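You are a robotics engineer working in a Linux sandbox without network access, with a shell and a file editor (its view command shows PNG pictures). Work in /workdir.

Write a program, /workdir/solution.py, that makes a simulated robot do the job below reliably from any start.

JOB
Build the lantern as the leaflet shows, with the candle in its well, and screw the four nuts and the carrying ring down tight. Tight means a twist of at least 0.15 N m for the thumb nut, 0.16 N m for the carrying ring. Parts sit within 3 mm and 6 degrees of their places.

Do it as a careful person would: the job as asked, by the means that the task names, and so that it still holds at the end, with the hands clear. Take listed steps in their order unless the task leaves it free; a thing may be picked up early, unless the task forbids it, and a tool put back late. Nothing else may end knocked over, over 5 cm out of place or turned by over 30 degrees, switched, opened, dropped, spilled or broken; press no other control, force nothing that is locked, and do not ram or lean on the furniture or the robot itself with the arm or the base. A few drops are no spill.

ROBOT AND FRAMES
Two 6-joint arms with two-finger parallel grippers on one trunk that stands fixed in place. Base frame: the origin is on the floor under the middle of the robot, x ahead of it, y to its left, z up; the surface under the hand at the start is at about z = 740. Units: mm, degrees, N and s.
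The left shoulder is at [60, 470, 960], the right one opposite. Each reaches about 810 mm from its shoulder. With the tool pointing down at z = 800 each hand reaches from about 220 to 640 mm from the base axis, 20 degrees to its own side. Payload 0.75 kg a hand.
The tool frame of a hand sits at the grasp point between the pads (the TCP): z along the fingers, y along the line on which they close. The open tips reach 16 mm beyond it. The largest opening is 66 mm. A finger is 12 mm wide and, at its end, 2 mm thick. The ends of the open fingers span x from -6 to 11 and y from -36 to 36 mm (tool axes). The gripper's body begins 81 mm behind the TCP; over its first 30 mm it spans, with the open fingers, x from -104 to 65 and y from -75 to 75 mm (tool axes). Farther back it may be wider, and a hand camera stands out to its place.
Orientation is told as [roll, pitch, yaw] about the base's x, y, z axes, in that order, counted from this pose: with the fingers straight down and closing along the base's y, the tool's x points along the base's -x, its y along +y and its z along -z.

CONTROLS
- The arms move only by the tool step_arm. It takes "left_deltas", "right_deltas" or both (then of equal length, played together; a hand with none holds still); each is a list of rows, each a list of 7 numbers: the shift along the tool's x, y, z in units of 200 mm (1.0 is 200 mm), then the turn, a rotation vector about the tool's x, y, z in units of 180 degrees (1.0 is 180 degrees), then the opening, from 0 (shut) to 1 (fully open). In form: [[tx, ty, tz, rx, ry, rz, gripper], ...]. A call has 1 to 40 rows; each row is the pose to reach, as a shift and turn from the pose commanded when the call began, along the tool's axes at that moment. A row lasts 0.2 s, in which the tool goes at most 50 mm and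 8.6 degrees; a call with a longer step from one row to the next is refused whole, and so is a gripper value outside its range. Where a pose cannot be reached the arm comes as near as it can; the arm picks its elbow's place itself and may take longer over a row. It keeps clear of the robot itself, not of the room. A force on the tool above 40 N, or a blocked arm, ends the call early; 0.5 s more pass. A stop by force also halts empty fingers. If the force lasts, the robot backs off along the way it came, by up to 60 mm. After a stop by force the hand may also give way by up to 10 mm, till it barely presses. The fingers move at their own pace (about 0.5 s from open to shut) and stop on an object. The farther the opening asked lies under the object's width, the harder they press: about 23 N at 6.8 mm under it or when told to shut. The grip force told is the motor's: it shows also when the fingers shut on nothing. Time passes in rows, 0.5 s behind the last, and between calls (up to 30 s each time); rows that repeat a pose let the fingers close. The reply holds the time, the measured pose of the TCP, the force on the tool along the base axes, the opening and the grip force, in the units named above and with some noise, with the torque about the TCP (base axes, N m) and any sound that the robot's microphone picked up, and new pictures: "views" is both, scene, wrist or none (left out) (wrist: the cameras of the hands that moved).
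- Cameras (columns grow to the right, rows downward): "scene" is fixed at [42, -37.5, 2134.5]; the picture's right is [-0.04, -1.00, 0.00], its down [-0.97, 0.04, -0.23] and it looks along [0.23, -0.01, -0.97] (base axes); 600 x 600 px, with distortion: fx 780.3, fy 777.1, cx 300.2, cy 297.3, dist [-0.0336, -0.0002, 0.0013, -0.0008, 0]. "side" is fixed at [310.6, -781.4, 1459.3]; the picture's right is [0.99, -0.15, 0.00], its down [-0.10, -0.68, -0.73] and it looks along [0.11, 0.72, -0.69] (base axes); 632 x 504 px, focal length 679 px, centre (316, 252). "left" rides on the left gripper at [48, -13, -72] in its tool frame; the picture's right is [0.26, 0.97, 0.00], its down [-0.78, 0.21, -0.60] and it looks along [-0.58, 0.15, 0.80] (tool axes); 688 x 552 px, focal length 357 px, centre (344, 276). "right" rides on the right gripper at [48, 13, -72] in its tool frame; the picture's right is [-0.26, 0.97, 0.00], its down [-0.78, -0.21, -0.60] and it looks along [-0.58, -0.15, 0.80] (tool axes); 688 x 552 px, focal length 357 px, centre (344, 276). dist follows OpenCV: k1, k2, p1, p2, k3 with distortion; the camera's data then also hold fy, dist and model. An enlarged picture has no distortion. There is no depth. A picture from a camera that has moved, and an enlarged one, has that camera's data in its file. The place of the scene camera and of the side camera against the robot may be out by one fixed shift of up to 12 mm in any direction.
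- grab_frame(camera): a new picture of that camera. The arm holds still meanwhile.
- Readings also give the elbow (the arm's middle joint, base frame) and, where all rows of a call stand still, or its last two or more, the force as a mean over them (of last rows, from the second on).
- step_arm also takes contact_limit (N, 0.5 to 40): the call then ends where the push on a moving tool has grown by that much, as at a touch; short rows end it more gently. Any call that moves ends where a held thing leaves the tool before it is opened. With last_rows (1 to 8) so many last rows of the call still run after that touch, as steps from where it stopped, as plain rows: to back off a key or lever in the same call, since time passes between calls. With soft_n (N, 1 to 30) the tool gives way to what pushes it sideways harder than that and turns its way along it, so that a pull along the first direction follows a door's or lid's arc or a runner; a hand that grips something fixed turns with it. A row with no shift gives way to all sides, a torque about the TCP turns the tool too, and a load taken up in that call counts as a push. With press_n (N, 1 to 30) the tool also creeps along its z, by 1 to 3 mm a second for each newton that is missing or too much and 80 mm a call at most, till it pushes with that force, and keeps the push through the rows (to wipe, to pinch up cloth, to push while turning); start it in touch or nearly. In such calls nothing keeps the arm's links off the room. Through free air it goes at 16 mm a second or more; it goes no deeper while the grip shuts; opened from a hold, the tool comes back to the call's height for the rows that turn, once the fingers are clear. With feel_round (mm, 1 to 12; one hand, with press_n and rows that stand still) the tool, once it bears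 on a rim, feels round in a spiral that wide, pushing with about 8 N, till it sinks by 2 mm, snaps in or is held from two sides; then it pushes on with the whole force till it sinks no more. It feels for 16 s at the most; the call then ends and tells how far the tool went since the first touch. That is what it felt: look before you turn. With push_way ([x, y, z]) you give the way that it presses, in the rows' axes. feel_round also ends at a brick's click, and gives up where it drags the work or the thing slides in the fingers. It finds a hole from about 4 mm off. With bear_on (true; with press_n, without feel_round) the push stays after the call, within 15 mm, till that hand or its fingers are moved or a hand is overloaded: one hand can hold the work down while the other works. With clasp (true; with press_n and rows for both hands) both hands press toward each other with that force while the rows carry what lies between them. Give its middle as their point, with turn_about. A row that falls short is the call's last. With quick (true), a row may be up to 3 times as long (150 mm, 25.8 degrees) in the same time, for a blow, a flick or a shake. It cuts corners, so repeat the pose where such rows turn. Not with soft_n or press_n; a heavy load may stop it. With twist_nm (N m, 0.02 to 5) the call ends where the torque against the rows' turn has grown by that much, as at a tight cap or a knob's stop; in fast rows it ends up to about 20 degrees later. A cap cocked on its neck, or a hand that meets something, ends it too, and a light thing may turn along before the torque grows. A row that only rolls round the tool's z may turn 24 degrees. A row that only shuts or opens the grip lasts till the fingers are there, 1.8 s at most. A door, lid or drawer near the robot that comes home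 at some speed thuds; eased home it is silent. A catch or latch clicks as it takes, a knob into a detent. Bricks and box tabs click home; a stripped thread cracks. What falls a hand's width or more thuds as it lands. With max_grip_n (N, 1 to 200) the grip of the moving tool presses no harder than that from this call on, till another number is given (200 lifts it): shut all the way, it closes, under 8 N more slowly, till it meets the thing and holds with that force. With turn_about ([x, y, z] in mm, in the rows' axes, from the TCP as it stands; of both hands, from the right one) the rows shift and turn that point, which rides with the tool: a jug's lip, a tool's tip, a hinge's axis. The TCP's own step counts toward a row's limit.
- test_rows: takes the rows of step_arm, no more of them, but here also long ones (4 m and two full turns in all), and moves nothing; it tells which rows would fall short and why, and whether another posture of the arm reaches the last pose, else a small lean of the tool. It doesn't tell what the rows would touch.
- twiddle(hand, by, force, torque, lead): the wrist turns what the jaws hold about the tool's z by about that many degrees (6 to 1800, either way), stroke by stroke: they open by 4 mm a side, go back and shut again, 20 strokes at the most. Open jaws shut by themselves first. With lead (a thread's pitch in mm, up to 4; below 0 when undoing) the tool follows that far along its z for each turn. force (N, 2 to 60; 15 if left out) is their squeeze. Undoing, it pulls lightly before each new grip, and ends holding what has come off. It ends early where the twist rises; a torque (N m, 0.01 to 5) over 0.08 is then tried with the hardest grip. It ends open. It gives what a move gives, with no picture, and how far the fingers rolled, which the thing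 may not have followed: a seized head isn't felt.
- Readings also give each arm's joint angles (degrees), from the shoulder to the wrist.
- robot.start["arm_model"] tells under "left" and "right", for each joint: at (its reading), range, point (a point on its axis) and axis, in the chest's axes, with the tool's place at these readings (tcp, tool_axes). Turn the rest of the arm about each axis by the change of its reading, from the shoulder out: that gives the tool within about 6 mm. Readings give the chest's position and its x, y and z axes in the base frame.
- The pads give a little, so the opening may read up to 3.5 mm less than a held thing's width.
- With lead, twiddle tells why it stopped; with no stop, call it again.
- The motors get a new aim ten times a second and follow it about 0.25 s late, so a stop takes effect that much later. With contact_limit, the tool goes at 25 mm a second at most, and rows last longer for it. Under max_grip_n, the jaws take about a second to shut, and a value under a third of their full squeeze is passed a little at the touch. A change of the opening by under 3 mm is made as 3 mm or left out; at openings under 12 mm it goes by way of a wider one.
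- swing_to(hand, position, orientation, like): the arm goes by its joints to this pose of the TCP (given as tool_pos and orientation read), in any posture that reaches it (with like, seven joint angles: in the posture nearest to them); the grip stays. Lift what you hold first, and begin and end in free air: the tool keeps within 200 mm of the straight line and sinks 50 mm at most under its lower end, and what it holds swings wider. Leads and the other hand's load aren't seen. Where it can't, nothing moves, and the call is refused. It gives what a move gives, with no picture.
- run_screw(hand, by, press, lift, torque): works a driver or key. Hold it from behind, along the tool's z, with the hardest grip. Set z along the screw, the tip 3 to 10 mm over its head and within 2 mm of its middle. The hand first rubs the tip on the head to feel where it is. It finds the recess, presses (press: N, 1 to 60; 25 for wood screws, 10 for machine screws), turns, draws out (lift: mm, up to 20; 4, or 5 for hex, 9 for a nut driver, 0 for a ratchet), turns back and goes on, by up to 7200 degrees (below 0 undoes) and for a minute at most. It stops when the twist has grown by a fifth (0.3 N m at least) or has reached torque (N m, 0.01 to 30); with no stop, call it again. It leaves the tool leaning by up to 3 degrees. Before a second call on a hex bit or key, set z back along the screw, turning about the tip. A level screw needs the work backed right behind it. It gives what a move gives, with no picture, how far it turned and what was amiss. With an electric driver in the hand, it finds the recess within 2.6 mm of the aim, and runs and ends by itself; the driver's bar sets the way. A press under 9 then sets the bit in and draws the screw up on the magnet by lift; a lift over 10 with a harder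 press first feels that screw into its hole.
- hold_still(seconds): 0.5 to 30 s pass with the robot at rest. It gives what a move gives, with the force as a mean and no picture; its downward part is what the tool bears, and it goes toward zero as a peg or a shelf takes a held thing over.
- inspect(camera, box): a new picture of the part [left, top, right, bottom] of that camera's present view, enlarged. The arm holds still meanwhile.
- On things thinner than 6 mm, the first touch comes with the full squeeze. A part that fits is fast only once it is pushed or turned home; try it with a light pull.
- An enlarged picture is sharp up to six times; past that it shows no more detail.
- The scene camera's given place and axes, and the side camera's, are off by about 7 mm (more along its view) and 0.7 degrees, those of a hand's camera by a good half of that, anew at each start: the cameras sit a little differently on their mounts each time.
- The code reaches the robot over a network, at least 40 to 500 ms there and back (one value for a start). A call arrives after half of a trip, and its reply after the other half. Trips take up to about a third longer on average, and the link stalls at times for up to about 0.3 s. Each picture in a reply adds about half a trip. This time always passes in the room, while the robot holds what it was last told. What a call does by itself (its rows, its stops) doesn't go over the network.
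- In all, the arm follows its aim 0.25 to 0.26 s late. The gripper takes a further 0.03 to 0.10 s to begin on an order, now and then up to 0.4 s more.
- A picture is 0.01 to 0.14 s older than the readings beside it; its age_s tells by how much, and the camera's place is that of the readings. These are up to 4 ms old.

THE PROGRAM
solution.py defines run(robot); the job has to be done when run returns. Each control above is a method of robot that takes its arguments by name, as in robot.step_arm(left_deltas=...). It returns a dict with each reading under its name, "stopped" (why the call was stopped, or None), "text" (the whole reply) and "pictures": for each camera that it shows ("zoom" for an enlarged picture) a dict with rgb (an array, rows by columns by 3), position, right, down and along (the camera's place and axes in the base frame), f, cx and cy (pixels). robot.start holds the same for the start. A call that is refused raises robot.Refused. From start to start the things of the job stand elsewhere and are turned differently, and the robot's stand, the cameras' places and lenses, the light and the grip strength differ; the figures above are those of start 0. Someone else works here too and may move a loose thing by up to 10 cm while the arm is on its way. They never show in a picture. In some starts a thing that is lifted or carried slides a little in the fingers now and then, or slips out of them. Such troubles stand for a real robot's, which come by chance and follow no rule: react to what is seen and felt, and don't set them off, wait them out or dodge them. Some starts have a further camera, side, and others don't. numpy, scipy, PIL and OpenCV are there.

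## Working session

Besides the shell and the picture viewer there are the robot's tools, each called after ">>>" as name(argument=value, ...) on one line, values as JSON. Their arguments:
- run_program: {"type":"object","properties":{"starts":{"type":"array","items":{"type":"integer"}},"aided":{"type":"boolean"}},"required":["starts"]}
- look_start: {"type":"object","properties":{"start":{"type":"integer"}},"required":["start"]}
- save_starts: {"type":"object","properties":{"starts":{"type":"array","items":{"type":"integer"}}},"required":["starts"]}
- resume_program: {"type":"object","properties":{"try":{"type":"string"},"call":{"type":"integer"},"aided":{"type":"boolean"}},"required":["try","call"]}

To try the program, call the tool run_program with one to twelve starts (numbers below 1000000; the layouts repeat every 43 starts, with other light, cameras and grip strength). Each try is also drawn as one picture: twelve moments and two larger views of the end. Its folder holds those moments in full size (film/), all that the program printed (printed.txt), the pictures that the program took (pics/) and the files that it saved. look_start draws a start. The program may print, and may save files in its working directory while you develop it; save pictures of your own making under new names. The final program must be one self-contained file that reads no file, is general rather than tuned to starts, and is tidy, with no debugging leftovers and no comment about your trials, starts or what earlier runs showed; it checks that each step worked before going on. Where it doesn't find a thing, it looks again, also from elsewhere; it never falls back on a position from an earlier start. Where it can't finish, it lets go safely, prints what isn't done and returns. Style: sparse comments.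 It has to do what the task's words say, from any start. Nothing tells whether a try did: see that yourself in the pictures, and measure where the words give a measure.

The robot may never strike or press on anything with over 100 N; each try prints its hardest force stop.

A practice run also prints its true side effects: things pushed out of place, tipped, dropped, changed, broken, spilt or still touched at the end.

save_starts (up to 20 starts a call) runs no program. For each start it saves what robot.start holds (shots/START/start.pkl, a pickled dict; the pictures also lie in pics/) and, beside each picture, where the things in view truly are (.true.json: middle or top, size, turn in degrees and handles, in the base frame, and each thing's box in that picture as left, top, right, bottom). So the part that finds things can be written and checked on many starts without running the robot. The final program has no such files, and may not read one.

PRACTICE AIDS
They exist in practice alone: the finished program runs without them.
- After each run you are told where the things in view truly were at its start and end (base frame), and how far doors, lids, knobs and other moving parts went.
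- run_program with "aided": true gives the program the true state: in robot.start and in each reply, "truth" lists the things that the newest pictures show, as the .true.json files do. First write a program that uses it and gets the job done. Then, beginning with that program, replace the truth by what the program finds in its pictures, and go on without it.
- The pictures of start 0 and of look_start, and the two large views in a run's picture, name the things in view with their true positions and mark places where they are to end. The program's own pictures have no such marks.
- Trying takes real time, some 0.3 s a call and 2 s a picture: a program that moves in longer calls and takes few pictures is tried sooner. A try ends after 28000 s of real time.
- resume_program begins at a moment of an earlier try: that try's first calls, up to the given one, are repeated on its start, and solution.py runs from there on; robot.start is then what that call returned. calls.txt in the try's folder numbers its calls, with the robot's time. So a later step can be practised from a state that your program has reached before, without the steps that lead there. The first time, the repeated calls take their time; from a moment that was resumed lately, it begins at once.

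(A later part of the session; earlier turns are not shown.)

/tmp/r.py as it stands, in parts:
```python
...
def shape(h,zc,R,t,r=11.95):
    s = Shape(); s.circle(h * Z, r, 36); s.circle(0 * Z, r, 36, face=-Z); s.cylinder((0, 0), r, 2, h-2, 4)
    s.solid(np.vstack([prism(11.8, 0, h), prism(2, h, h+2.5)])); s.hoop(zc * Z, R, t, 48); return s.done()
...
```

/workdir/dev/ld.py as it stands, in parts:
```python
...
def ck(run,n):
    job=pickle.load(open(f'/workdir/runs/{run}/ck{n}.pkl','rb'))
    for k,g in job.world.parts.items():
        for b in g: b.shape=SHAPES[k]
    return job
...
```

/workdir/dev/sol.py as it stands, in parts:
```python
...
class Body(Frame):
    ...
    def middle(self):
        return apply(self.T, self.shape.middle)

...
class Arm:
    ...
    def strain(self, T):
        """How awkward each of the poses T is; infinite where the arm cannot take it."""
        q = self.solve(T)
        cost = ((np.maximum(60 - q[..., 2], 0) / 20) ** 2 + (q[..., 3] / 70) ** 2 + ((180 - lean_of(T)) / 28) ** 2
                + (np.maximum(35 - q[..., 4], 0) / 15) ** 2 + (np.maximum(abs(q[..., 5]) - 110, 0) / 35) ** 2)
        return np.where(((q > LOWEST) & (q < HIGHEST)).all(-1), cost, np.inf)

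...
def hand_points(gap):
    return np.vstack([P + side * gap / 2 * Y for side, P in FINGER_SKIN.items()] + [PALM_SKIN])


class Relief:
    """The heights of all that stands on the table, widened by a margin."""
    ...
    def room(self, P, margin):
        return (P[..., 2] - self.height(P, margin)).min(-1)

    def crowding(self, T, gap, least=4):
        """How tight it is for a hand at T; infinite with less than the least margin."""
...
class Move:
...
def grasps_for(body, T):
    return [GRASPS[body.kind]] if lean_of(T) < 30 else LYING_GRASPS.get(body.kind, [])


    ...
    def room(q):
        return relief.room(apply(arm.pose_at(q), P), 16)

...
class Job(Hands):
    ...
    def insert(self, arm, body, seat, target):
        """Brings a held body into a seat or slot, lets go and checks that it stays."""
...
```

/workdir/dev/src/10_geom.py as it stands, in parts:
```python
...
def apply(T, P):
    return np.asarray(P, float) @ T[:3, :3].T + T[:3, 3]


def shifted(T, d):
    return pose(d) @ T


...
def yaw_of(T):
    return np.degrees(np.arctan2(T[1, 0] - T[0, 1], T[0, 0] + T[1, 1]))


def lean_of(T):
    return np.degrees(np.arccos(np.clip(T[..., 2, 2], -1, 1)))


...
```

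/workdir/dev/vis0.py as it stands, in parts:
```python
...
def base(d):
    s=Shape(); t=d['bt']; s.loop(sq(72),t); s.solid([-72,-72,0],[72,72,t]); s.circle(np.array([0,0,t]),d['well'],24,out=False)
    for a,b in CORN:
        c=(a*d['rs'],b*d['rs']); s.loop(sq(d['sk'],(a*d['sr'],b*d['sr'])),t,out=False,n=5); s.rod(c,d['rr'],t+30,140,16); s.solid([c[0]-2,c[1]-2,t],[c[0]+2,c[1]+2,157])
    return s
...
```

```bash
cd /workdir; W=190 dev/lg 027_start19 200 497 | grep -v 'search\|free_hands' | sed -E 's/roof:[0-9./]+ //' | awk 'NR<=200' | cut -c1-175 | head -150
```

```text
201 LOOK r v202 base+:0.84/124 pane:0.79/211 | at [378.9,97.3,802.7] y90 true [380,100,803] z746.0 y-90 t0
209 > stand_by right  
210 LOOK l v211 base+:0.87/599 pane:0.79/241(s37) | miss [-4.3,7.3,112.2,1.3,2.7,-0.3] true [371,-134,934] z875.0 y70 t3 B[320,-119,819] y70 t0
210 LOOK r v212 base+:0.86/421 pane:0.48/127! | miss [-4.2,7.4,112,1.4,2.6,-0.1] true [371,-134,934] z875.0 y70 t3 B[320,-119,819] y70 t0
210 > enter right pane pane
215 LOOK l v216 base+:0.86/607 pane:0.82/247 | miss [-2.9,-0.7,113.6,-0.6,0.1,-0.5] true [366,-130,936] z878.0 y70 t1 B[320,-119,819] y70 t0
215 LOOK r v217 base+:0.81/405 pane:0.44/131! | miss [-3.8,-0.1,113.4,-0.6,0.1,-0.5] true [366,-130,936] z878.0 y70 t1 B[320,-119,819] y70 t0
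218 LOOK l v219 base+:0.85/610 pane:0.80/245 | miss [-3.3,-0.4,112.6,-1.1,1.4,-1.5] true [365,-131,935] z877.0 y70 t2 B[320,-119,819] y70 t0
218 LOOK r v220 base+:0.84/399 pane:0.41/129! | miss [-4.3,-0,112.5,-1.1,1.4,-1.4] true [365,-131,935] z877.0 y69 t2 B[320,-119,819] y70 t0
221 LOOK l v222 base+:0.88/611 pane:0.84/226 | miss [-4.9,-1.7,129.8,-1.6,1.7,-1.2] true [366,-130,951] z893.0 y70 t2 B[320,-119,819] y70 t0
221 LOOK r v223 base+:0.83/398 pane:0.45/130! | miss [-5.8,-1.1,129.7,-1.6,1.6,-1.2] true [366,-130,951] z893.0 y70 t2 B[320,-119,819] y70 t0
226 LOOK l v227 base+:0.84/614 pane:0.79/243 | miss [0.9,3,111.5,0.4,-1.1,-0.1] true [367,-133,934] z876.0 y71 t1 B[320,-119,819] y70 t0
226 LOOK r v228 base+:0.81/402 pane:0.51/128 | miss [-0.3,3,111.5,0.6,-1.1,0.1] true [367,-133,934] z876.0 y71 t1 B[320,-119,819] y70 t0
229 LOOK l v230 base+:0.87/614 pane:0.80/242 | miss [1.5,3.8,108.7,1.3,-1.2,-0.8] true [367,-134,931] z873.0 y70 t1 B[320,-119,819] y70 t0
229 LOOK r v231 base+:0.84/404 pane:0.43/129! | miss [1,4.4,108.4,1.4,-1.3,-0.7] true [367,-134,931] z873.0 y70 t1 B[320,-119,819] y70 t0
232 LOOK l v233 base+:0.90/615 pane:0.83/252 | miss [-0.8,1.9,131.3,0.3,-0.7,-0.3] true [367,-133,952] z895.0 y70 t1 B[320,-119,819] y70 t0
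232 LOOK r v234 base+:0.83/400 pane:0.48/129! | miss [-1.2,2.6,131.1,0.4,-0.7,-0.3] true [367,-133,952] z895.0 y70 t1 B[320,-119,819] y70 t0
238 LOOK l v239 base+:0.82/616 pane:0.82/242 | miss [0.2,3.2,108.7,1.1,0.3,0.1] true [367,-134,930] z873.0 y71 t1 B[320,-119,819] y70 t0
238 LOOK r v240 base+:0.82/393 pane:0.45/125! | miss [-0.8,4.1,108.3,1,0.3,0] true [367,-134,930] z873.0 y71 t1 B[320,-119,819] y70 t0
241 LOOK l v242 base+:0.89/616 pane:0.79/251 | miss [1.4,3.9,128.2,0.8,-0.3,-0.1] true [367,-135,950] z893.0 y70 t1 B[320,-119,819] y70 t0
241 LOOK r v243 base+:0.84/390 pane:0.52/124 | miss [0.9,5.3,127.9,1.5,-0.5,0.3] true [367,-135,950] z893.0 y70 t1 B[320,-119,819] y70 t0
246 LOOK l v247 base+:0.85/618 pane:0.77/249(s24) | miss [7.4,-5,111.6,-2.5,-4,-0.6] true [361,-135,933] z874.0 y70 t5 B[320,-119,819] y70 t0
246 LOOK r v248 base+:0.82/395 pane:0.50/135! | miss [6.9,-4.2,111.3,-2.5,-4.1,-0.6] true [361,-135,933] z874.0 y70 t5 B[320,-119,819] y70 t0
249 LOOK l v250 base+:0.82/617 pane:0.84/243 | miss [5.3,-0.3,112.2,-0.2,-2.9,-0.6] true [364,-135,934] z875.0 y70 t3 B[320,-119,819] y70 t0
249 LOOK r v251 base+:0.80/440 pane:0.47/138! | miss [4.3,0.4,111.9,-0.2,-2.9,-0.6] true [364,-135,934] z875.0 y70 t3 B[320,-119,819] y70 t0
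252 LOOK l v253 base+:0.85/618 pane:0.81/246 | miss [6.3,-1.3,112.2,-0.4,-3,-1] true [363,-136,934] z875.0 y69 t3 B[320,-119,819] y70 t0
252 LOOK r v254 base+:0.82/447 pane:0.50/145! | miss [5.5,-1.1,111.9,-0.4,-3.1,-1] true [363,-136,934] z875.0 y69 t3 B[320,-119,819] y70 t0
256 LOOK l v257 base+:0.87/618 pane:0.81/250 | miss [5.5,-2.4,133,-0.4,-2.3,-1.2] true [363,-136,954] z895.0 y69 t3 B[320,-119,819] y70 t0
256 LOOK r v258 base+:0.81/446 pane:0.53/161 | miss [4.6,-2.5,132.7,-0.6,-2.2,-1.1] true [363,-136,954] z895.0 y69 t3 B[320,-119,819] y70 t0
261 LOOK l v262 base+:0.87/618 pane:0.79/242 | miss [2,0.8,110.4,1.2,-1.6,0.2] true [365,-134,932] z874.0 y70 t2 B[320,-119,819] y70 t0
261 LOOK r v263 base+:0.78/415 pane:0.42/153! | miss [1.3,1.7,110.1,1.2,-1.6,0.3] true [365,-134,932] z874.0 y70 t2 B[320,-119,819] y70 t0
264 LOOK l v265 base+:0.87/618 pane:0.78/241 | miss [0.7,3.6,105.7,1.6,0.4,-1] true [367,-135,928] z870.0 y69 t1 B[320,-119,819] y70 t0
264 LOOK r v266 base+:0.80/447 pane:0.51/147 | miss [-0.8,4.7,105.5,1.5,0.5,-1.2] true [367,-135,928] z870.0 y69 t1 B[320,-119,819] y70 t0
267 LOOK l v268 base+:0.89/618 pane:0.81/251 | miss [1.4,4.1,131.5,1.2,0.4,-1.3] true [367,-136,953] z896.0 y69 t1 B[320,-119,819] y70 t0
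267 LOOK r v269 base+:0.80/488 pane:0.46/153! | miss [0.8,4.7,131.3,1.2,0.3,-1.4] true [367,-136,953] z896.0 y69 t1 B[320,-119,819] y70 t0
272 LOOK l v273 base+:0.86/618 pane:0.82/248 | miss [-2.8,0.5,112.5,-1.1,2,-0.7] true [367,-133,934] z876.0 y70 t3 B[320,-119,819] y70 t0
272 LOOK r v274 base+:0.81/453 pane:0.48/156! | miss [-1.1,1,111.6,-1.3,1.5,-0.8] true [367,-133,934] z876.0 y70 t3 B[320,-119,819] y70 t0
275 LOOK l v276 base+:0.88/618 pane:0.84/226 | miss [-2.9,-0.5,127.9,-1.5,2.3,-0.7] true [366,-133,949] z891.0 y70 t3 B[320,-118,819] y70 t0
275 LOOK r v277 base+:0.86/485 pane:0.48/149! | miss [-3.8,0.3,127.6,-1.5,2.3,-0.7] true [366,-133,949] z891.0 y70 t3 B[320,-118,819] y70 t0
279 LOOK l v280 base+:0.87/618 pane:0.82/245 | miss [-2.5,1.9,112.6,-1,1.9,-0.5] true [367,-133,934] z876.0 y70 t2 B[320,-118,819] y70 t0
279 LOOK r v281 base+:0.84/448 pane:0.49/142! | miss [-3.4,2.7,112.2,-1.1,1.8,-0.5] true [367,-133,935] z876.0 y70 t2 B[320,-118,819] y70 t0
282 LOOK l v283 base+:0.87/618 pane:0.76/246 | miss [-2.2,2.2,113.1,0.3,1,-1.1] true [366,-132,935] z877.0 y70 t1 B[320,-118,819] y70 t0
282 LOOK r v284 base+:0.80/435 pane:0.52/142 | miss [-2.8,2.7,112.9,0.4,0.9,-0.9] true [366,-132,935] z877.0 y70 t1 B[320,-118,819] y70 t0
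285 LOOK l v286 base+:0.88/618 pane:0.78/246 | miss [-2.3,2,113.1,0.4,1,-0.9] true [366,-132,935] z877.0 y70 t1 B[320,-118,819] y70 t0
285 LOOK r v287 base+:0.77/444 pane:0.46/137! | miss [-3,2.7,112.7,0.4,1,-1] true [366,-132,935] z877.0 y70 t1 B[320,-118,819] y70 t0
289 LOOK l v290 base+:0.90/618 pane:0.82/250 | miss [-2.6,1,129.4,-0.9,0.3,-1.3] true [368,-132,950] z894.0 y70 t1 B[320,-118,819] y70 t0
289 LOOK r v291 base+:0.83/468 pane:0.44/144! | miss [-3.4,1.8,129.3,-1,0.4,-1.3] true [368,-132,950] z894.0 y70 t0 B[320,-118,819] y70 t0
294 LOOK l v295 base+:0.87/618 pane:0.81/241 | miss [0.1,2.9,108.6,0.5,0.9,-0.3] true [367,-134,930] z873.0 y71 t1 B[320,-118,819] y70 t0
294 LOOK r v296 base+:0.82/422 pane:0.51/137 | miss [-0.8,3.6,108.3,0.6,0.8,-0.3] true [367,-134,930] z873.0 y71 t1 B[320,-118,819] y70 t0
297 LOOK l v298 base+:0.89/618 pane:0.84/250 | miss [0.9,2.4,131.1,0.3,1,-0.2] true [367,-136,952] z895.0 y71 t1 B[320,-118,819] y70 t0
297 LOOK r v299 base+:0.86/419 pane:0.47/140! | miss [0.1,3.2,130.8,0.3,0.9,-0.2] true [367,-136,952] z895.0 y71 t1 B[320,-118,819] y70 t0
302 LOOK l v303 base+:0.86/618 pane:0.84/243 | miss [-2.9,1.5,112.4,-0.5,2.9,-0] true [367,-134,934] z875.0 y71 t3 B[320,-118,819] y70 t0
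302 LOOK r v304 base+:0.83/421 pane:0.51/137 | miss [-3.9,2.7,112.4,-0.3,2.8,-0.3] true [367,-134,934] z875.0 y71 t3 B[320,-118,819] y70 t0
305 LOOK l v306 base+:0.87/617 pane:0.88/224 | miss [-3.2,1,128.8,-0.5,2.9,0] true [367,-133,950] z891.0 y71 t3 B[320,-118,819] y70 t0
305 LOOK r v307 base+:0.82/415 pane:0.48/136! | miss [-3.9,1.7,128.7,-0.5,2.8,-0.1] true [367,-133,950] z891.0 y71 t3 B[320,-118,819] y70 t0
309 LOOK l v310 base+:0.84/617 pane:0.80/239 | miss [0.4,3.9,106.8,0.9,-1.1,0.5] true [368,-133,928] z871.0 y71 t1 B[320,-118,819] y70 t0
309 LOOK r v311 base+:0.79/441 pane:0.48/135! | miss [-0.8,4.6,106.5,1,-1.1,0.4] true [368,-133,928] z871.0 y71 t1 B[320,-118,819] y70 t0
312 LOOK l v313 base+:0.88/618 pane:0.78/248 | miss [-1.8,3.5,130.6,0.2,-0.9,0.5] true [370,-132,952] z894.0 y71 t2 B[320,-118,819] y70 t0
312 LOOK r v314 base+:0.84/464 pane:0.54/139 | miss [-2.6,3.4,130.5,-0.2,-0.8,0.6] true [370,-132,952] z894.0 y71 t2 B[320,-118,819] y70 t0
317 LOOK l v318 base+:0.85/618 pane:0.78/240 | miss [1.2,3,106.8,1.6,-0.8,0.1] true [367,-134,928] z871.0 y71 t2 B[320,-118,819] y70 t0
317 LOOK r v319 base+:0.80/443 pane:0.50/134 | miss [0.4,3.3,106.8,1.5,-0.8,-0.1] true [367,-134,928] z871.0 y71 t2 B[320,-118,819] y70 t0
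317 > lower right pane pane
320 LOOK l v321 base+:0.88/618 pane:0.86/125 | miss [0.3,2.5,10.4,0.7,0.1,-0.1] true [367,-134,833] z776.0 y70 t1 B[320,-118,819] y70 t0
320 LOOK r v322 base+:0.79/319 pane:0.54/114 | miss [-0.6,3,9.7,0.5,0.1,-0.1] true [367,-134,832] z776.0 y70 t1 B[320,-118,819] y70 t0
323 LOOK l v324 base+:0.89/618 pane:0.93/88 | miss [1.9,2.8,-1.1,0.7,-0.4,0.1] true [367,-135,821] z765.0 y71 t0 B[320,-118,819] y70 t0
323 LOOK r v325 base+:0.77/295 pane:0.56/88 | miss [1.6,4.7,-1.7,1.2,-0.5,-0.1] true [367,-135,821] z764.0 y71 t0 B[320,-118,819] y70 t0
328 LOOK l v329 base+:0.88/618 pane:0.96/112 | miss [2,3.7,-2.1,0.8,-0.3,-0.4] true [367,-135,821] z764.0 y71 t0
328 LOOK r v330 base+:0.83/410 pane:0.76/150(s21) | miss [1.5,4.9,-1.1,2.4,-0.3,-0] true [367,-135,821] z764.0 y71 t0
328 TROUBLE the pane does not sit in its place
328 > recover
331 > install pane
331 PLAN pane right cost 0.9 tilt 2/0 camz 0.00 w3 spot [0,0,78] to [366,-137,764]
334 LOOK r v335 base+:0.86/314 pane:0.84/150(s30) | miss [2,12,-0.7,6.2,-0.4,-0] true [367,-135,821] z764.0 y71 t0
340 ! heard: thud
340 > stand_by right  
341 LOOK l v342 base+:0.64/557(s26) pane:0.81/198 | miss [-0.7,1,128.4,0.9,0.7,1.8] true [370,-137,949] z892.0 y71 t1 B[323,-120,819] y69 t0
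341 LOOK r v343 base+:0.76/409 pane:0.77/147 | miss [-0.5,0.8,126.3,0.5,0.5,1.4] true [370,-137,949] z892.0 y71 t1 B[323,-120,819] y69 t0
341 > enter right pane pane
345 LOOK l v346 base+:0.70/562 pane:0.80/204 | miss [0.3,-0.8,112.2,0.7,-1,0.7] true [369,-136,933] z875.0 y70 t1 B[323,-120,819] y69 t0
345 LOOK r v347 base+:0.79/388 pane:0.63/161(s17) | miss [-0.2,-0.3,111.7,0.5,-1.1,0.5] true [369,-136,933] z875.0 y70 t1 B[323,-120,819] y69 t0
348 LOOK l v349 base+:0.58/565 pane:0.88/201 | miss [0.7,-0.1,105.5,-0,-0.2,-0.6] true [369,-137,927] z870.0 y68 t1 B[323,-120,819] y69 t0
348 LOOK r v350 base+:0.76/388 pane:0.75/141(s17) | miss [0.5,-0.3,105,-0.6,-0.3,-1.1] true [370,-137,926] z870.0 y68 t1 B[323,-120,819] y69 t0
348 > lower right pane pane
351 LOOK l v352 base+:0.65/550 pane:0.80/76 | miss [-0.9,-0.2,9.3,0.4,-0,0.4] true [369,-136,830] z773.0 y70 t1 B[323,-120,819] y69 t0
351 LOOK r v353 base+:0.77/195 pane:0.58/122 | miss [-1.3,0.9,8.8,0.8,-0.1,-0.3] true [369,-136,830] z773.0 y69 t1 B[323,-120,819] y69 t0
354 LOOK l v355 base+:0.64/532 pane:0.85/47 | miss [-1,-0.1,-0,0.6,0.1,-0.1] true [369,-136,821] z764.0 y69 t1 B[323,-120,819] y69 t0
354 LOOK r v356 base+:0.73/176 pane:0.81/96(s18) | miss [-1.5,-1.1,-0.5,-0.4,-0.1,-0.4] true [369,-136,821] z764.0 y69 t1 B[323,-120,819] y69 t0
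359 LOOK l v360 base+:0.61/567 pane:0.97/111 | miss [-0.8,-0.5,-0.9,0.3,0,-0.1] true [369,-136,821] z764.0 y69 t0
359 LOOK r v361 base+:0.66/319 pane:0.81/171 | miss [-0.8,-1.7,-0.7,-0.3,-0,-0.3] true [369,-136,821] z764.0 y69 t0
359 CHECKPOINT 361 t612.4 pane
359 > install post
359 PLAN post right cost 1.4 tilt 12/12 camz -0.21 w22 spot [0,0,62] to [350,-186,759]
363 LOOK r v364 base+:0.66/318 post:0.92/95 | miss [0.2,1,5.4,0.1,-0.6,4.2] true [352,-184,824] z764.0 y74 t1
367 LOOK r v368 base+:0.77/156 post:0.77/91 | miss [0.2,0.7,5.2,0.3,-0.6,4.1] true [352,-184,824] z764.0 y74 t1 B[323,-120,819] y69 t0
367 > lower right post post
369 LOOK r v370 base+:0.72/141 post:0.73/83 | miss [-0.7,0.6,3.3,0.5,0.2,0.9] true [352,-184,822] z762.0 y70 t1 B[323,-120,819] y69 t0
371 LOOK r v372 base+:0.75/143 post:0.79/81 | miss [-0.1,-0.3,0.4,-0.2,-0.3,0.3] true [353,-184,819] z759.0 y69 t0 B[323,-120,819] y69 t0
375 LOOK r v376 base+:0.68/297 post:0.98/83 | miss [-0.5,0.2,0.9,0.1,-0.1,-0.4] true [353,-184,819] z759.0 y70 t0
375 CHECKPOINT 376 t640.0 post
375 > install post
375 PLAN post right cost 0.7 tilt 0/0 camz 0.00 w22 spot [0,0,62] to [386,-92,759]
377 LOOK r v378 base+:0.88/216 post:0.87/123 | miss [0.7,-0.2,5.4,-0.1,0,-4.4] true [387,-90,824] z764.0 y155 t0
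381 LOOK r v382 rack:0.45/22! base+:0.77/111 post:0.68/121 | miss [-0,0.2,5.4,-0.3,0.1,-5] true [387,-90,824] z764.0 y155 t0 B[323,-120,819] y69 t0
381 > lower right post post
383 LOOK r v384 rack:0.47/19! base+:0.79/105 post:0.73/112 | miss [-0.2,0.2,0.5,-0.7,0.2,1.4] true [387,-91,819] z759.0 y162 t0 B[323,-120,819] y69 t0
387 LOOK r v388 base+:0.87/218 post:0.91/113 | miss [-0,0.6,0.5,-0,0.1,1.5] true [387,-91,819] z759.0 y161 t0
387 CHECKPOINT 388 t658.6 post
387 > install pane
387 PLAN pane right cost 8.0 tilt 31/31 camz 0.51 w3 spot [0,-0,102] to [304,-168,764]
389 LOOK r v390 base+:0.96/53 pane:0.76/211 | at [429,98.8,802.8] y90 true [430,100,803] z746.0 y-90 t0
395 > stand_by right  
396 LOOK l v397 base+:0.87/549 pane:0.86/217 | miss [-1.7,-1.4,130.5,-0.6,-0,-0.5] true [308,-166,951] z894.0 y-20 t1 B[323,-120,819] y69 t0
396 LOOK r v398 base+:0.83/339 pane:0.81/117(s16) | miss [-1.3,-1,129.3,-0.7,-0.1,-0.5] true [308,-166,951] z894.0 y-20 t1 B[323,-120,819] y69 t0
396 > enter right pane pane
402 LOOK l v403 base+:0.84/557 pane:0.91/209 | miss [-0.7,0.8,111.5,-0.2,0.1,0.1] true [306,-167,932] z875.0 y-20 t0 B[323,-120,819] y69 t0
402 LOOK r v404 base+:0.84/356 pane:0.78/116 | miss [-0.5,0.5,111.1,-0.2,0.1,0.3] true [306,-167,932] z875.0 y-20 t0 B[323,-120,819] y69 t0
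405 LOOK l v406 base+:0.84/562 pane:0.87/205 | miss [-1,1.7,106.8,0.3,0.2,-1.2] true [306,-168,927] z871.0 y-21 t0 B[323,-120,819] y69 t0
405 LOOK r v407 base+:0.83/363 pane:0.77/115 | miss [-0.7,1.7,106.9,0.4,0.3,-1.1] true [306,-168,927] z871.0 y-21 t0 B[323,-120,819] y69 t0
405 > lower right pane pane
408 LOOK l v409 base+:0.85/526 pane:0.90/113 | miss [0,1,7.8,0.6,-0.2,-0.8] true [306,-166,829] z772.0 y-20 t0 B[323,-120,819] y69 t0
408 LOOK r v410 base+:0.80/295 pane:0.76/90 | miss [-0.1,0.7,7.3,0.6,-0.2,-0.2] true [306,-166,829] z772.0 y-20 t0 B[323,-120,819] y69 t0
411 LOOK l v412 base+:0.87/508 pane:0.92/87 | miss [-0.5,1.2,-0.6,0.4,0.1,-0.5] true [306,-167,821] z764.0 y-20 t0 B[323,-120,819] y69 t0
411 LOOK r v413 base+:0.71/272 pane:0.72/67 | miss [-0.3,1.1,-0.4,0.2,0.1,-0.4] true [306,-167,821] z764.0 y-20 t0 B[323,-120,819] y69 t0
416 LOOK l v417 base+:0.85/570 pane:0.95/130 | miss [-0.7,1.8,-1.6,0.4,-0.1,-0.3] true [306,-166,821] z764.0 y-20 t0
416 LOOK r v418 base+:0.81/383 pane:0.66/150(s15) | miss [-0.8,1.9,-1.1,0.9,0.2,0.1] true [306,-166,821] z764.0 y-20 t0
416 CHECKPOINT 418 t708.5 pane
416 > install pane
416 PLAN pane left cost 5.7 tilt 22/22 camz 0.38 w3 spot [0,0,92] to [339,-74,764]
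420 LOOK l v421 base+:1.00/21 pane:0.82/212 | at [479.2,97.9,802.8] y90 true [480,100,803] z746.0 y-90 t0
429 > stand_by left  
430 LOOK r v431 base+:0.74/440(s15) pane:0.84/105(s25) | miss [-2.4,1.1,120.6,0.1,0.6,0.6] true [342,-75,941] z884.0 y-20 t1 B[323,-120,819] y69 t0
430 LOOK l v432 base+:0.74/360 pane:0.80/140 | miss [-2.7,1.2,118.4,-0.2,0.5,0.2] true [342,-75,941] z883.0 y-20 t1 B[323,-120,819] y69 t0
430 > enter left pane pane
436 LOOK r v437 base+:0.81/440 pane:0.78/111 | miss [-0,-1.2,115,0.1,-0,0.4] true [341,-72,935] z878.0 y-20 t0 B[323,-120,819] y69 t0
436 LOOK l v438 base+:0.77/368 pane:0.81/139 | miss [-0.4,-0.7,115.1,0.1,-0,0.4] true [341,-72,935] z878.0 y-20 t0 B[323,-120,819] y69 t0
439 LOOK r v440 base+:0.79/442 pane:0.81/111 | miss [1,-0.7,112.3,-0.3,-0.4,-0.8] true [340,-72,933] z876.0 y-21 t0 B[323,-120,819] y69 t0
439 LOOK l v441 base+:0.78/372 pane:0.85/137 | miss [0.6,-0.1,112.4,-0.1,-0.3,-0.8] true [340,-72,933] z876.0 y-21 t0 B[323,-120,819] y69 t0
442 LOOK r v443 base+:0.74/442 pane:0.79/111 | miss [1.3,-1.1,105.5,0.3,-0.5,-0.6] true [340,-71,926] z869.0 y-21 t1 B[323,-120,819] y69 t0
442 LOOK l v444 base+:0.76/375 pane:0.76/135 | miss [0.8,-0.8,105.8,0.4,-0.6,-0.4] true [340,-71,926] z869.0 y-21 t1 B[323,-120,819] y69 t0
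442 > lower left pane pane
445 LOOK r v446 base+:0.68/444 pane:0.56/122 | miss [0.4,1.2,13.4,0.7,-0.1,0.5] true [340,-73,834] z777.0 y-20 t0 B[323,-120,819] y69 t0
445 LOOK l v447 base+:0.66/360 pane:0.83/115 | miss [0.9,1.2,12.7,0.4,-0.2,0.4] true [340,-73,833] z776.0 y-20 t0 B[323,-120,819] y69 t0
448 LOOK r v449 base+:0.67/440 pane:0.72/88 | miss [0.8,-1.5,-0.4,-0.4,0.1,-0.3] true [340,-73,821] z764.0 y-21 t1 B[323,-120,819] y69 t0
448 LOOK l v450 base+:0.60/334 pane:0.89/95 | miss [0.1,-0.4,-0.5,-0.2,0.2,-0.2] true [340,-73,821] z764.0 y-21 t1 B[323,-120,819] y69 t0
453 LOOK r v454 base+:0.70/443 pane:0.77/124 | miss [1.1,-1.7,-1.5,-0.2,-0.2,-0.5] true [341,-73,821] z764.0 y-20 t0
453 LOOK l v455 base+:0.67/456 pane:0.83/138(s14) | miss [0.8,-0.6,-0.6,-0.4,-0.5,0] true [341,-73,821] z764.0 y-20 t0
453 CHECKPOINT 455 t778.1 pane
453 > install post
453 PLAN post right cost 0.7 tilt 0/0 camz -0.00 w22 spot [0,0,62] to [292,-57,759]
458 LOOK r v459 base+:0.82/452 post:0.99/86(s15) | miss [-0.3,-0.4,1.2,0.3,0.1,0.9] true [294,-56,819] z759.0 y-110 t0
```

```bash
cd /workdir; dev/mv 027_start19 2 1 211 212 330 335
```

```text
(no output)
```

View /workdir/view/a.png

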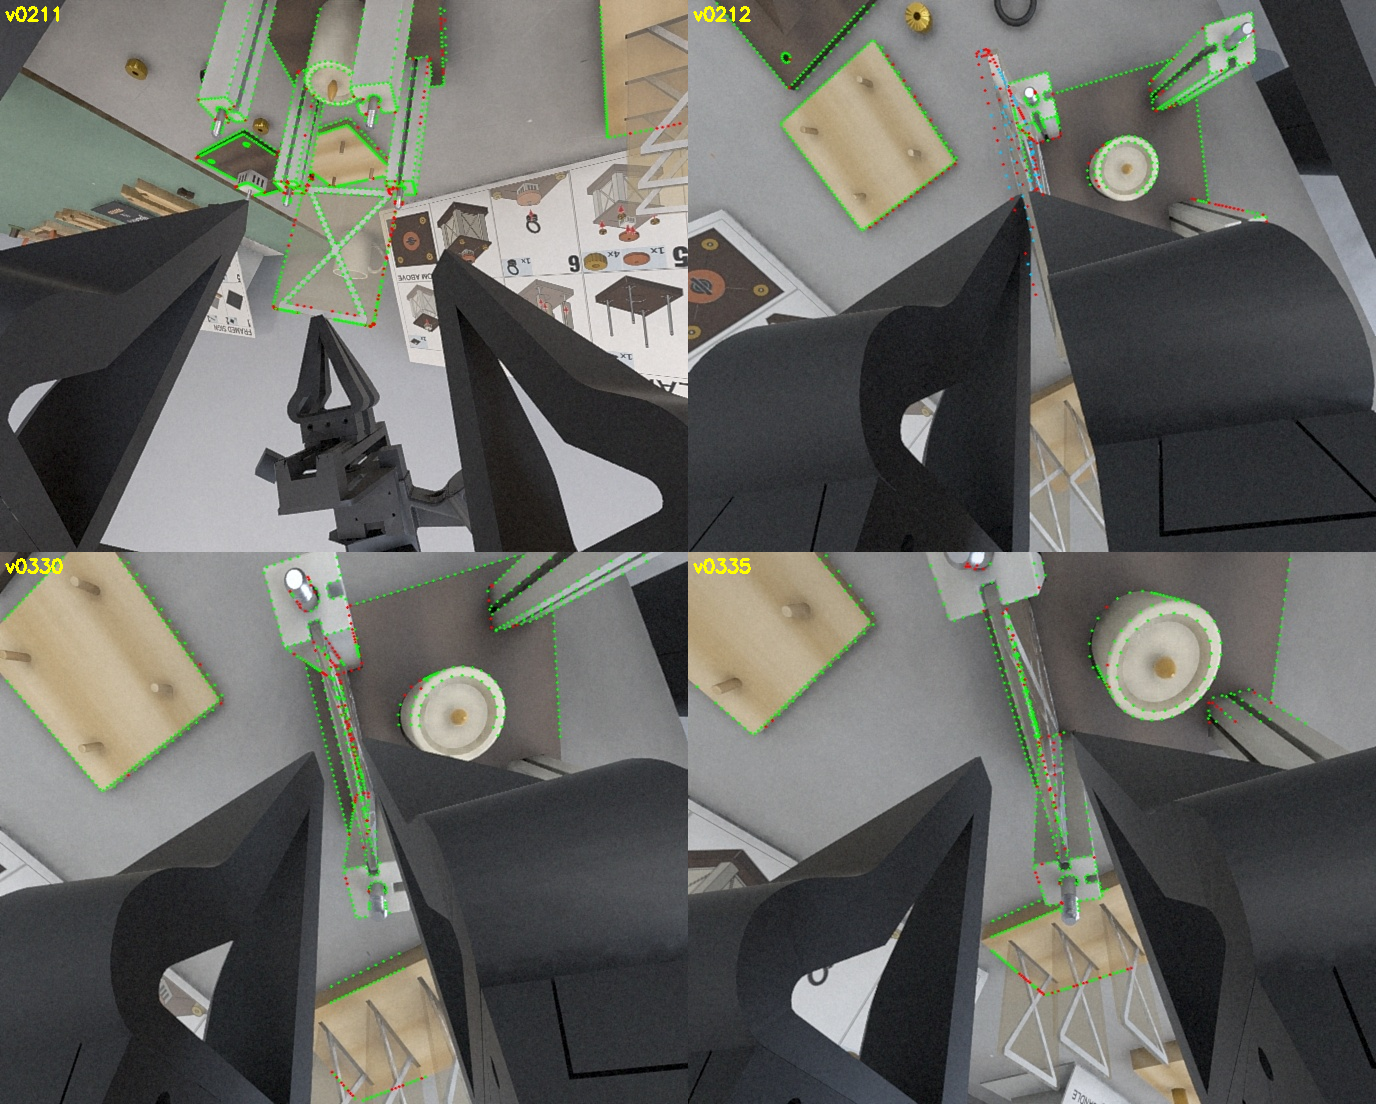

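```bash
cd /workdir; cat dev/ld.py; grep CHECKPOINT runs/027_start5/log.txt | tail -4; W=200 dev/lg 027_start5 1120 1140 | head; grep -n "DISCOVER ring" runs/027_start5/log.txt; for s in 0 10 19 28 29 32; do echo == $s; grep -h "DISCOVER ring\|PLAN ring\|ring:.*| at" runs/027_start$s/log.txt | cut -c1-170 | head -8; done; dev/mv 027_start5 1 1 1135
```

```text
import sys,re; sys.path.insert(0,'/workdir/dev')
from hj import *
from PIL import Image
def load(run,n):
    calls=[int(l.split()[0]) for l in open(f'/workdir/runs/{run}/calls.txt') if 'grab_frame' in l or 'inspect' in l]
    pics=sorted((int(os.path.basename(p).split('_')[0]),p) for p in glob.glob(f'/workdir/runs/{run}/pics/*.png')); pics=[p for p in pics if p[0]]
    n=min(c for c in calls if c>=n); p=pics[calls.index(n)-len(calls)][1]
    d=json.load(open(p[:-3]+'json')); d['rgb']=np.array(Image.open(p).convert('RGB')); return View(d)
def ck(run,n):
    job=pickle.load(open(f'/workdir/runs/{run}/ck{n}.pkl','rb'))
    for k,g in job.world.parts.items():
        for b in g: b.shape=SHAPES[k]
    return job
def crop(v,u,w,s=4,g=.55):
    im=v.rgb[max(u[1]-w,0):max(u[1]-w,0)+2*w,u[0]-w:u[0]+w,::-1]; im=(255*(im/255.)**g).astype(np.uint8); return cv2.resize(im,None,fx=s,fy=s,interpolation=cv2.INTER_CUBIC)
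CHECKPOINT 752 t1159.5 nut
CHECKPOINT 892 t1358.4 nut
CHECKPOINT 910 t1391.1 nut
CHECKPOINT 1134 t1681.2 nut
1120 LOOK r v1121 base+:0.75/208 nut:0.76/55 | miss [0.1,0.3,-1.7,0.5,0.8,0] true [359,-58,893] z887.0 y-124 t0 B[291,-76,819] y59 t0
1130 TIGHTEN 0.245
1132 LOOK r v1133 base+:0.72/209 nut:0.82/55 | miss [0.2,0.4,-1.6,0.7,1,0] true [360,-59,893] z887.0 y-126 t0 B[291,-76,819] y59 t0
1134 CHECKPOINT 1134 t1681.2 nut
1134 > install ring
1134 > search 
1134 > ferry ring
1134 PLAN ring right cost 5.9 tilt 23/22 camz 0.37 w6 spot [-14,-0,33] to [346,-345,754]
1136 LOOK r v1137 base+:0.89/61 ring:0.91/78 | at [302.2,-190.8,750.2] y68 
1136 TROUBLE the ring has moved
14:  DISCOVER ring True [293.0, -199.0, 748.0] ring:0.91/123
== 0
  DISCOVER ring True [262.0, 3.0, 748.0] ring:0.93/128
    PLAN ring right cost 0.3 tilt 3/2 camz 0.03 w24 spot [-0.0, -4.0, 7.0] to [321.0, -306.0, 754.0]
    LOOK r v67 ring:0.94/107 | at [268.5, 5.2, 748.4] y29 
      LOOK r v73 base:0.86/73 roof:1.00/33 ring:0.92/103 | at [320.2, -323.3, 774.1] y-2 
      LOOK r v79 base:0.83/116 roof:1.00/43 ring:0.87/115 | at [319.4, -325.0, 749.0] y3 
  PLAN ring right cost 11.9 tilt 34/65 camz 0.91 w24 spot [-0.0, -4.0, 4.0] to [297.0, -18.0, 943.0]
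  LOOK r v1420 base+:0.67/618 ring:0.90/112 | at [319.5, -325.2, 749.1] y20 
  PLAN ring right cost 11.8 tilt 22/78 camz 0.98 w24 spot [-2.0, -4.0, 5.0] to [297.0, -18.0, 943.0]
== 10
  DISCOVER ring False [161.0, -438.0, 748.0] ring:0.24/88! ring:0.36/58! ring:0.54/24!
  DISCOVER ring True [580.0, -412.0, 748.0] ring:0.38/114! ring:0.92/119
    PLAN ring right cost 2.8 tilt 1/2 camz 0.03 w24 spot [-0.0, -4.0, 7.0] to [604.0, -537.0, 754.0]
    LOOK r v1281 ring:0.94/109 | at [578.3, -415.5, 749.6] y-4 
    PLAN ring right cost 6.5 tilt 12/12 camz 0.21 w6 spot [6.0, 0.0, 42.0] to [576.0, -569.0, 754.0]
    LOOK r v1283 ring:0.96/69 | at [578.6, -415.6, 749.6] y-9 
      LOOK r v1289 ring:0.38/45! | at [558.7, -580.3, 775.9] y-60 
      LOOK r v1295 ring:0.72/47 | at [560.4, -581.0, 749.4] y-86 
== 19
  DISCOVER ring True [309.0, -273.0, 749.0] ring:0.92/105
    PLAN ring right cost 2.9 tilt 2/2 camz 0.03 w24 spot [-0.0, -4.0, 7.0] to [378.0, -431.0, 754.0]
    LOOK r v1698 ring:0.94/107 | at [313.1, -283.5, 748.2] y152 
    DISCOVER ring True [312.0, -291.0, 749.0] ring:0.89/114
    PLAN ring right cost 3.3 tilt 9/11 camz 0.03 w24 spot [-1.0, -4.0, 7.0] to [408.0, -423.0, 754.0]
    LOOK r v1712 ring:0.93/112 | at [313.0, -291.8, 748.9] y176 
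      LOOK r v1718 ring:0.90/105 | at [386.4, -409.4, 772.2] y-124 
      LOOK r v1724 ring:0.90/115 | at [389.1, -411.1, 749.1] y-100 
== 28
  DISCOVER ring False [195.0, 55.0, 748.0] ring:0.22/108! ring:0.16/129! ring:0.18/129!
  DISCOVER ring True [462.0, -343.0, 748.0] ring:0.92/118
  PLAN ring right cost 11.5 tilt 27/78 camz 0.98 w24 spot [-0.0, -4.0, 5.0] to [405.0, -125.0, 943.0]
  LOOK r v1241 base+:0.80/187 ring:0.91/96 | at [458.2, -344.8, 749.3] y10 
  PLAN ring right cost 10.6 tilt 35/65 camz 0.91 w24 spot [-2.0, -4.0, 4.0] to [405.0, -125.0, 943.0]
  LOOK r v1243 base+:0.77/269 ring:0.90/111 | at [458.3, -344.5, 749.3] y9 
== 29
  DISCOVER ring True [369.0, -439.0, 749.0] ring:0.93/129
  PLAN ring right cost 13.4 tilt 27/78 camz 0.98 w24 spot [-0.0, -4.0, 5.0] to [326.0, -56.0, 943.0]
  LOOK r v1140 ring:0.93/109 | at [378.3, -444.8, 748.9] y-44 
== 32
  DISCOVER ring True [260.0, -258.0, 748.0] ring:0.89/131
  PLAN ring right cost 13.7 tilt 50/55 camz 0.82 w24 spot [-0.0, -4.0, 3.0] to [286.0, -20.0, 943.0]
  LOOK r v1166 ring:0.90/90 | at [268.5, -257.1, 748.8] y90 
```

View /workdir/view/a.png

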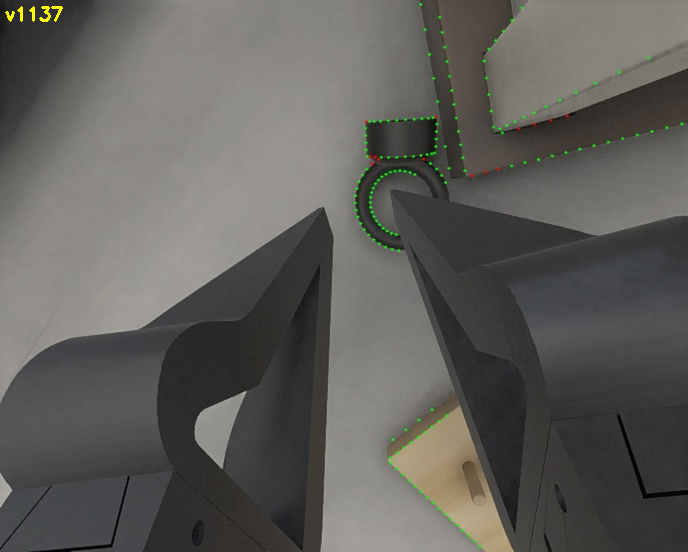

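```bash
cd /workdir; cat > /tmp/a.py <<'E'
import sys; sys.path.insert(0,'/workdir/dev')
from ld import *
job=ck('027_start5',1134); w=job.world; r=w.one('ring')
print(r.middle,yaw_of(r.T),job.base.p,yaw_of(job.base.T))
r.local=shifted(r.local,np.array([302.2,-190.8,r.middle[2]])-r.middle)
print('gap',abs(apply(inv(job.base.T)@r.T,r.shape.points)[:,:2]).max(1).min()-72)
rel=Relief(w,[r])
for g in grasps_for(r,r.T):
    for arm in job.arms:
        picks=r.T@g.taken
        c=g.costs+arm.strain(picks)
        ks=np.flatnonzero(np.isfinite(c)&(abs(picks[:,2,1])<0.2)&(lean_of(picks)>120))
        res={}
        for m in (0,2,4):
            res[m]=sum(rel.room(apply(picks[k],hand_points(g.opening)),m)>0.2 for k in ks)
        print(g.width,arm.hand,len(ks),res,sum(np.isfinite(rel.crowding(picks[k],g.opening)) for k in ks))
E
python3 /tmp/a.py; for s in 5 29 10; do echo == $s; grep -o "B\[[^]]*\] y[-0-9]*\|> screw\|TIGHTEN" runs/027_start$s/log.txt | awk '/screw/{on=1} on' | uniq | sed -E 's/B\[([0-9-]+)\.0, ([0-9-]+)\.0, [0-9.]+\] y/\1,\2,/; s/TIGHTEN/T/' | tr '\n' ' ' | cut -c1-1300; echo; done
```

```text
[ 304.72 -189.59  747.85] 43.79411217119563 [289.58 -76.19 740.09] -121.0155740346364
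gap 2.607969456658296
24 left 2 {0: np.int64(0), 2: np.int64(0), 4: np.int64(0)} 0
24 right 43 {0: np.int64(0), 2: np.int64(0), 4: np.int64(0)} 0
6 left 10 {0: np.int64(0), 2: np.int64(0), 4: np.int64(0)} 0
6 right 504 {0: np.int64(47), 2: np.int64(41), 4: np.int64(33)} 30
== 5
> screw 273,-21,92 272,-20,92 272,-20,91 272,-18,91 271,-18,90 T 271,-18,90 T 271,-18,90 > screw 271,-18,90 270,-18,90 272,-20,88 277,-35,80 276,-35,80 277,-36,80 278,-37,81 T 278,-39,81 T 279,-40,82 > screw 278,-40,82 T 278,-40,82 T 278,-40,82 278,-41,81 > screw 279,-43,80 281,-47,77 283,-49,76 284,-52,74 285,-55,72 286,-58,70 T 286,-58,70 T 286,-58,70 286,-59,69 > screw 286,-59,69 287,-61,68 288,-63,67 289,-68,64 289,-70,63 290,-72,61 291,-74,60 T 290,-74,60 T 291,-76,59 T 291,-76,59 T 291,-76,59 

== 29
> screw 330,-44,-13 330,-43,-13 330,-43,-14 329,-43,-14 328,-43,-15 T 327,-42,-15 T 327,-41,-16 327,-43,-16 > screw 327,-43,-17 328,-47,-20 329,-49,-21 330,-52,-23 T 329,-53,-24 T 330,-53,-24 > screw 329,-53,-24 328,-54,-24 327,-54,-25 326,-54,-25 325,-53,-25 324,-54,-25 T 324,-54,-25 T 323,-55,-26 > screw 323,-55,-26 323,-54,-25 324,-55,-26 324,-54,-25 325,-57,-27 325,-56,-27 T 325,-57,-27 T 325,-57,-27 T 325,-57,-27 > screw 323,-59,-28 323,-58,-28 322,-58,-28 321,-57,-28 T 321,-57,-29 T 320,-57,-29 

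== 10
> screw 364,-222,99 364,-221,99 363,-221,100 362,-221,100 363,-221,100 362,-222,100 T 362,-222,99 T 362,-222,99 362,-223,99 362,-222,99 362,-223,99 > screw 361,-223,99 361,-224,99 T 360,-225,98 T 359,-225,98 T 359,-225,97 359,-226,97 > screw 359,-226,97 359,-227,96 359,-226,96 359,-227,96 T 358,-227,95 T 358,-227,95 357,-227,95 > screw 357,-227,95 358,-227,95 357,-227,95 357,-226,95 T 356,-228,96 T 356,-228,96 T 355,-229,96 T 355,-230,95 > screw 355,-230,95 355,-229,95 355,-230,95 355,-229,95 354,-229,95 355,-229,95 355,-228,95 355,-229,95 T 354,-229,95 T 355,-228,95 
```

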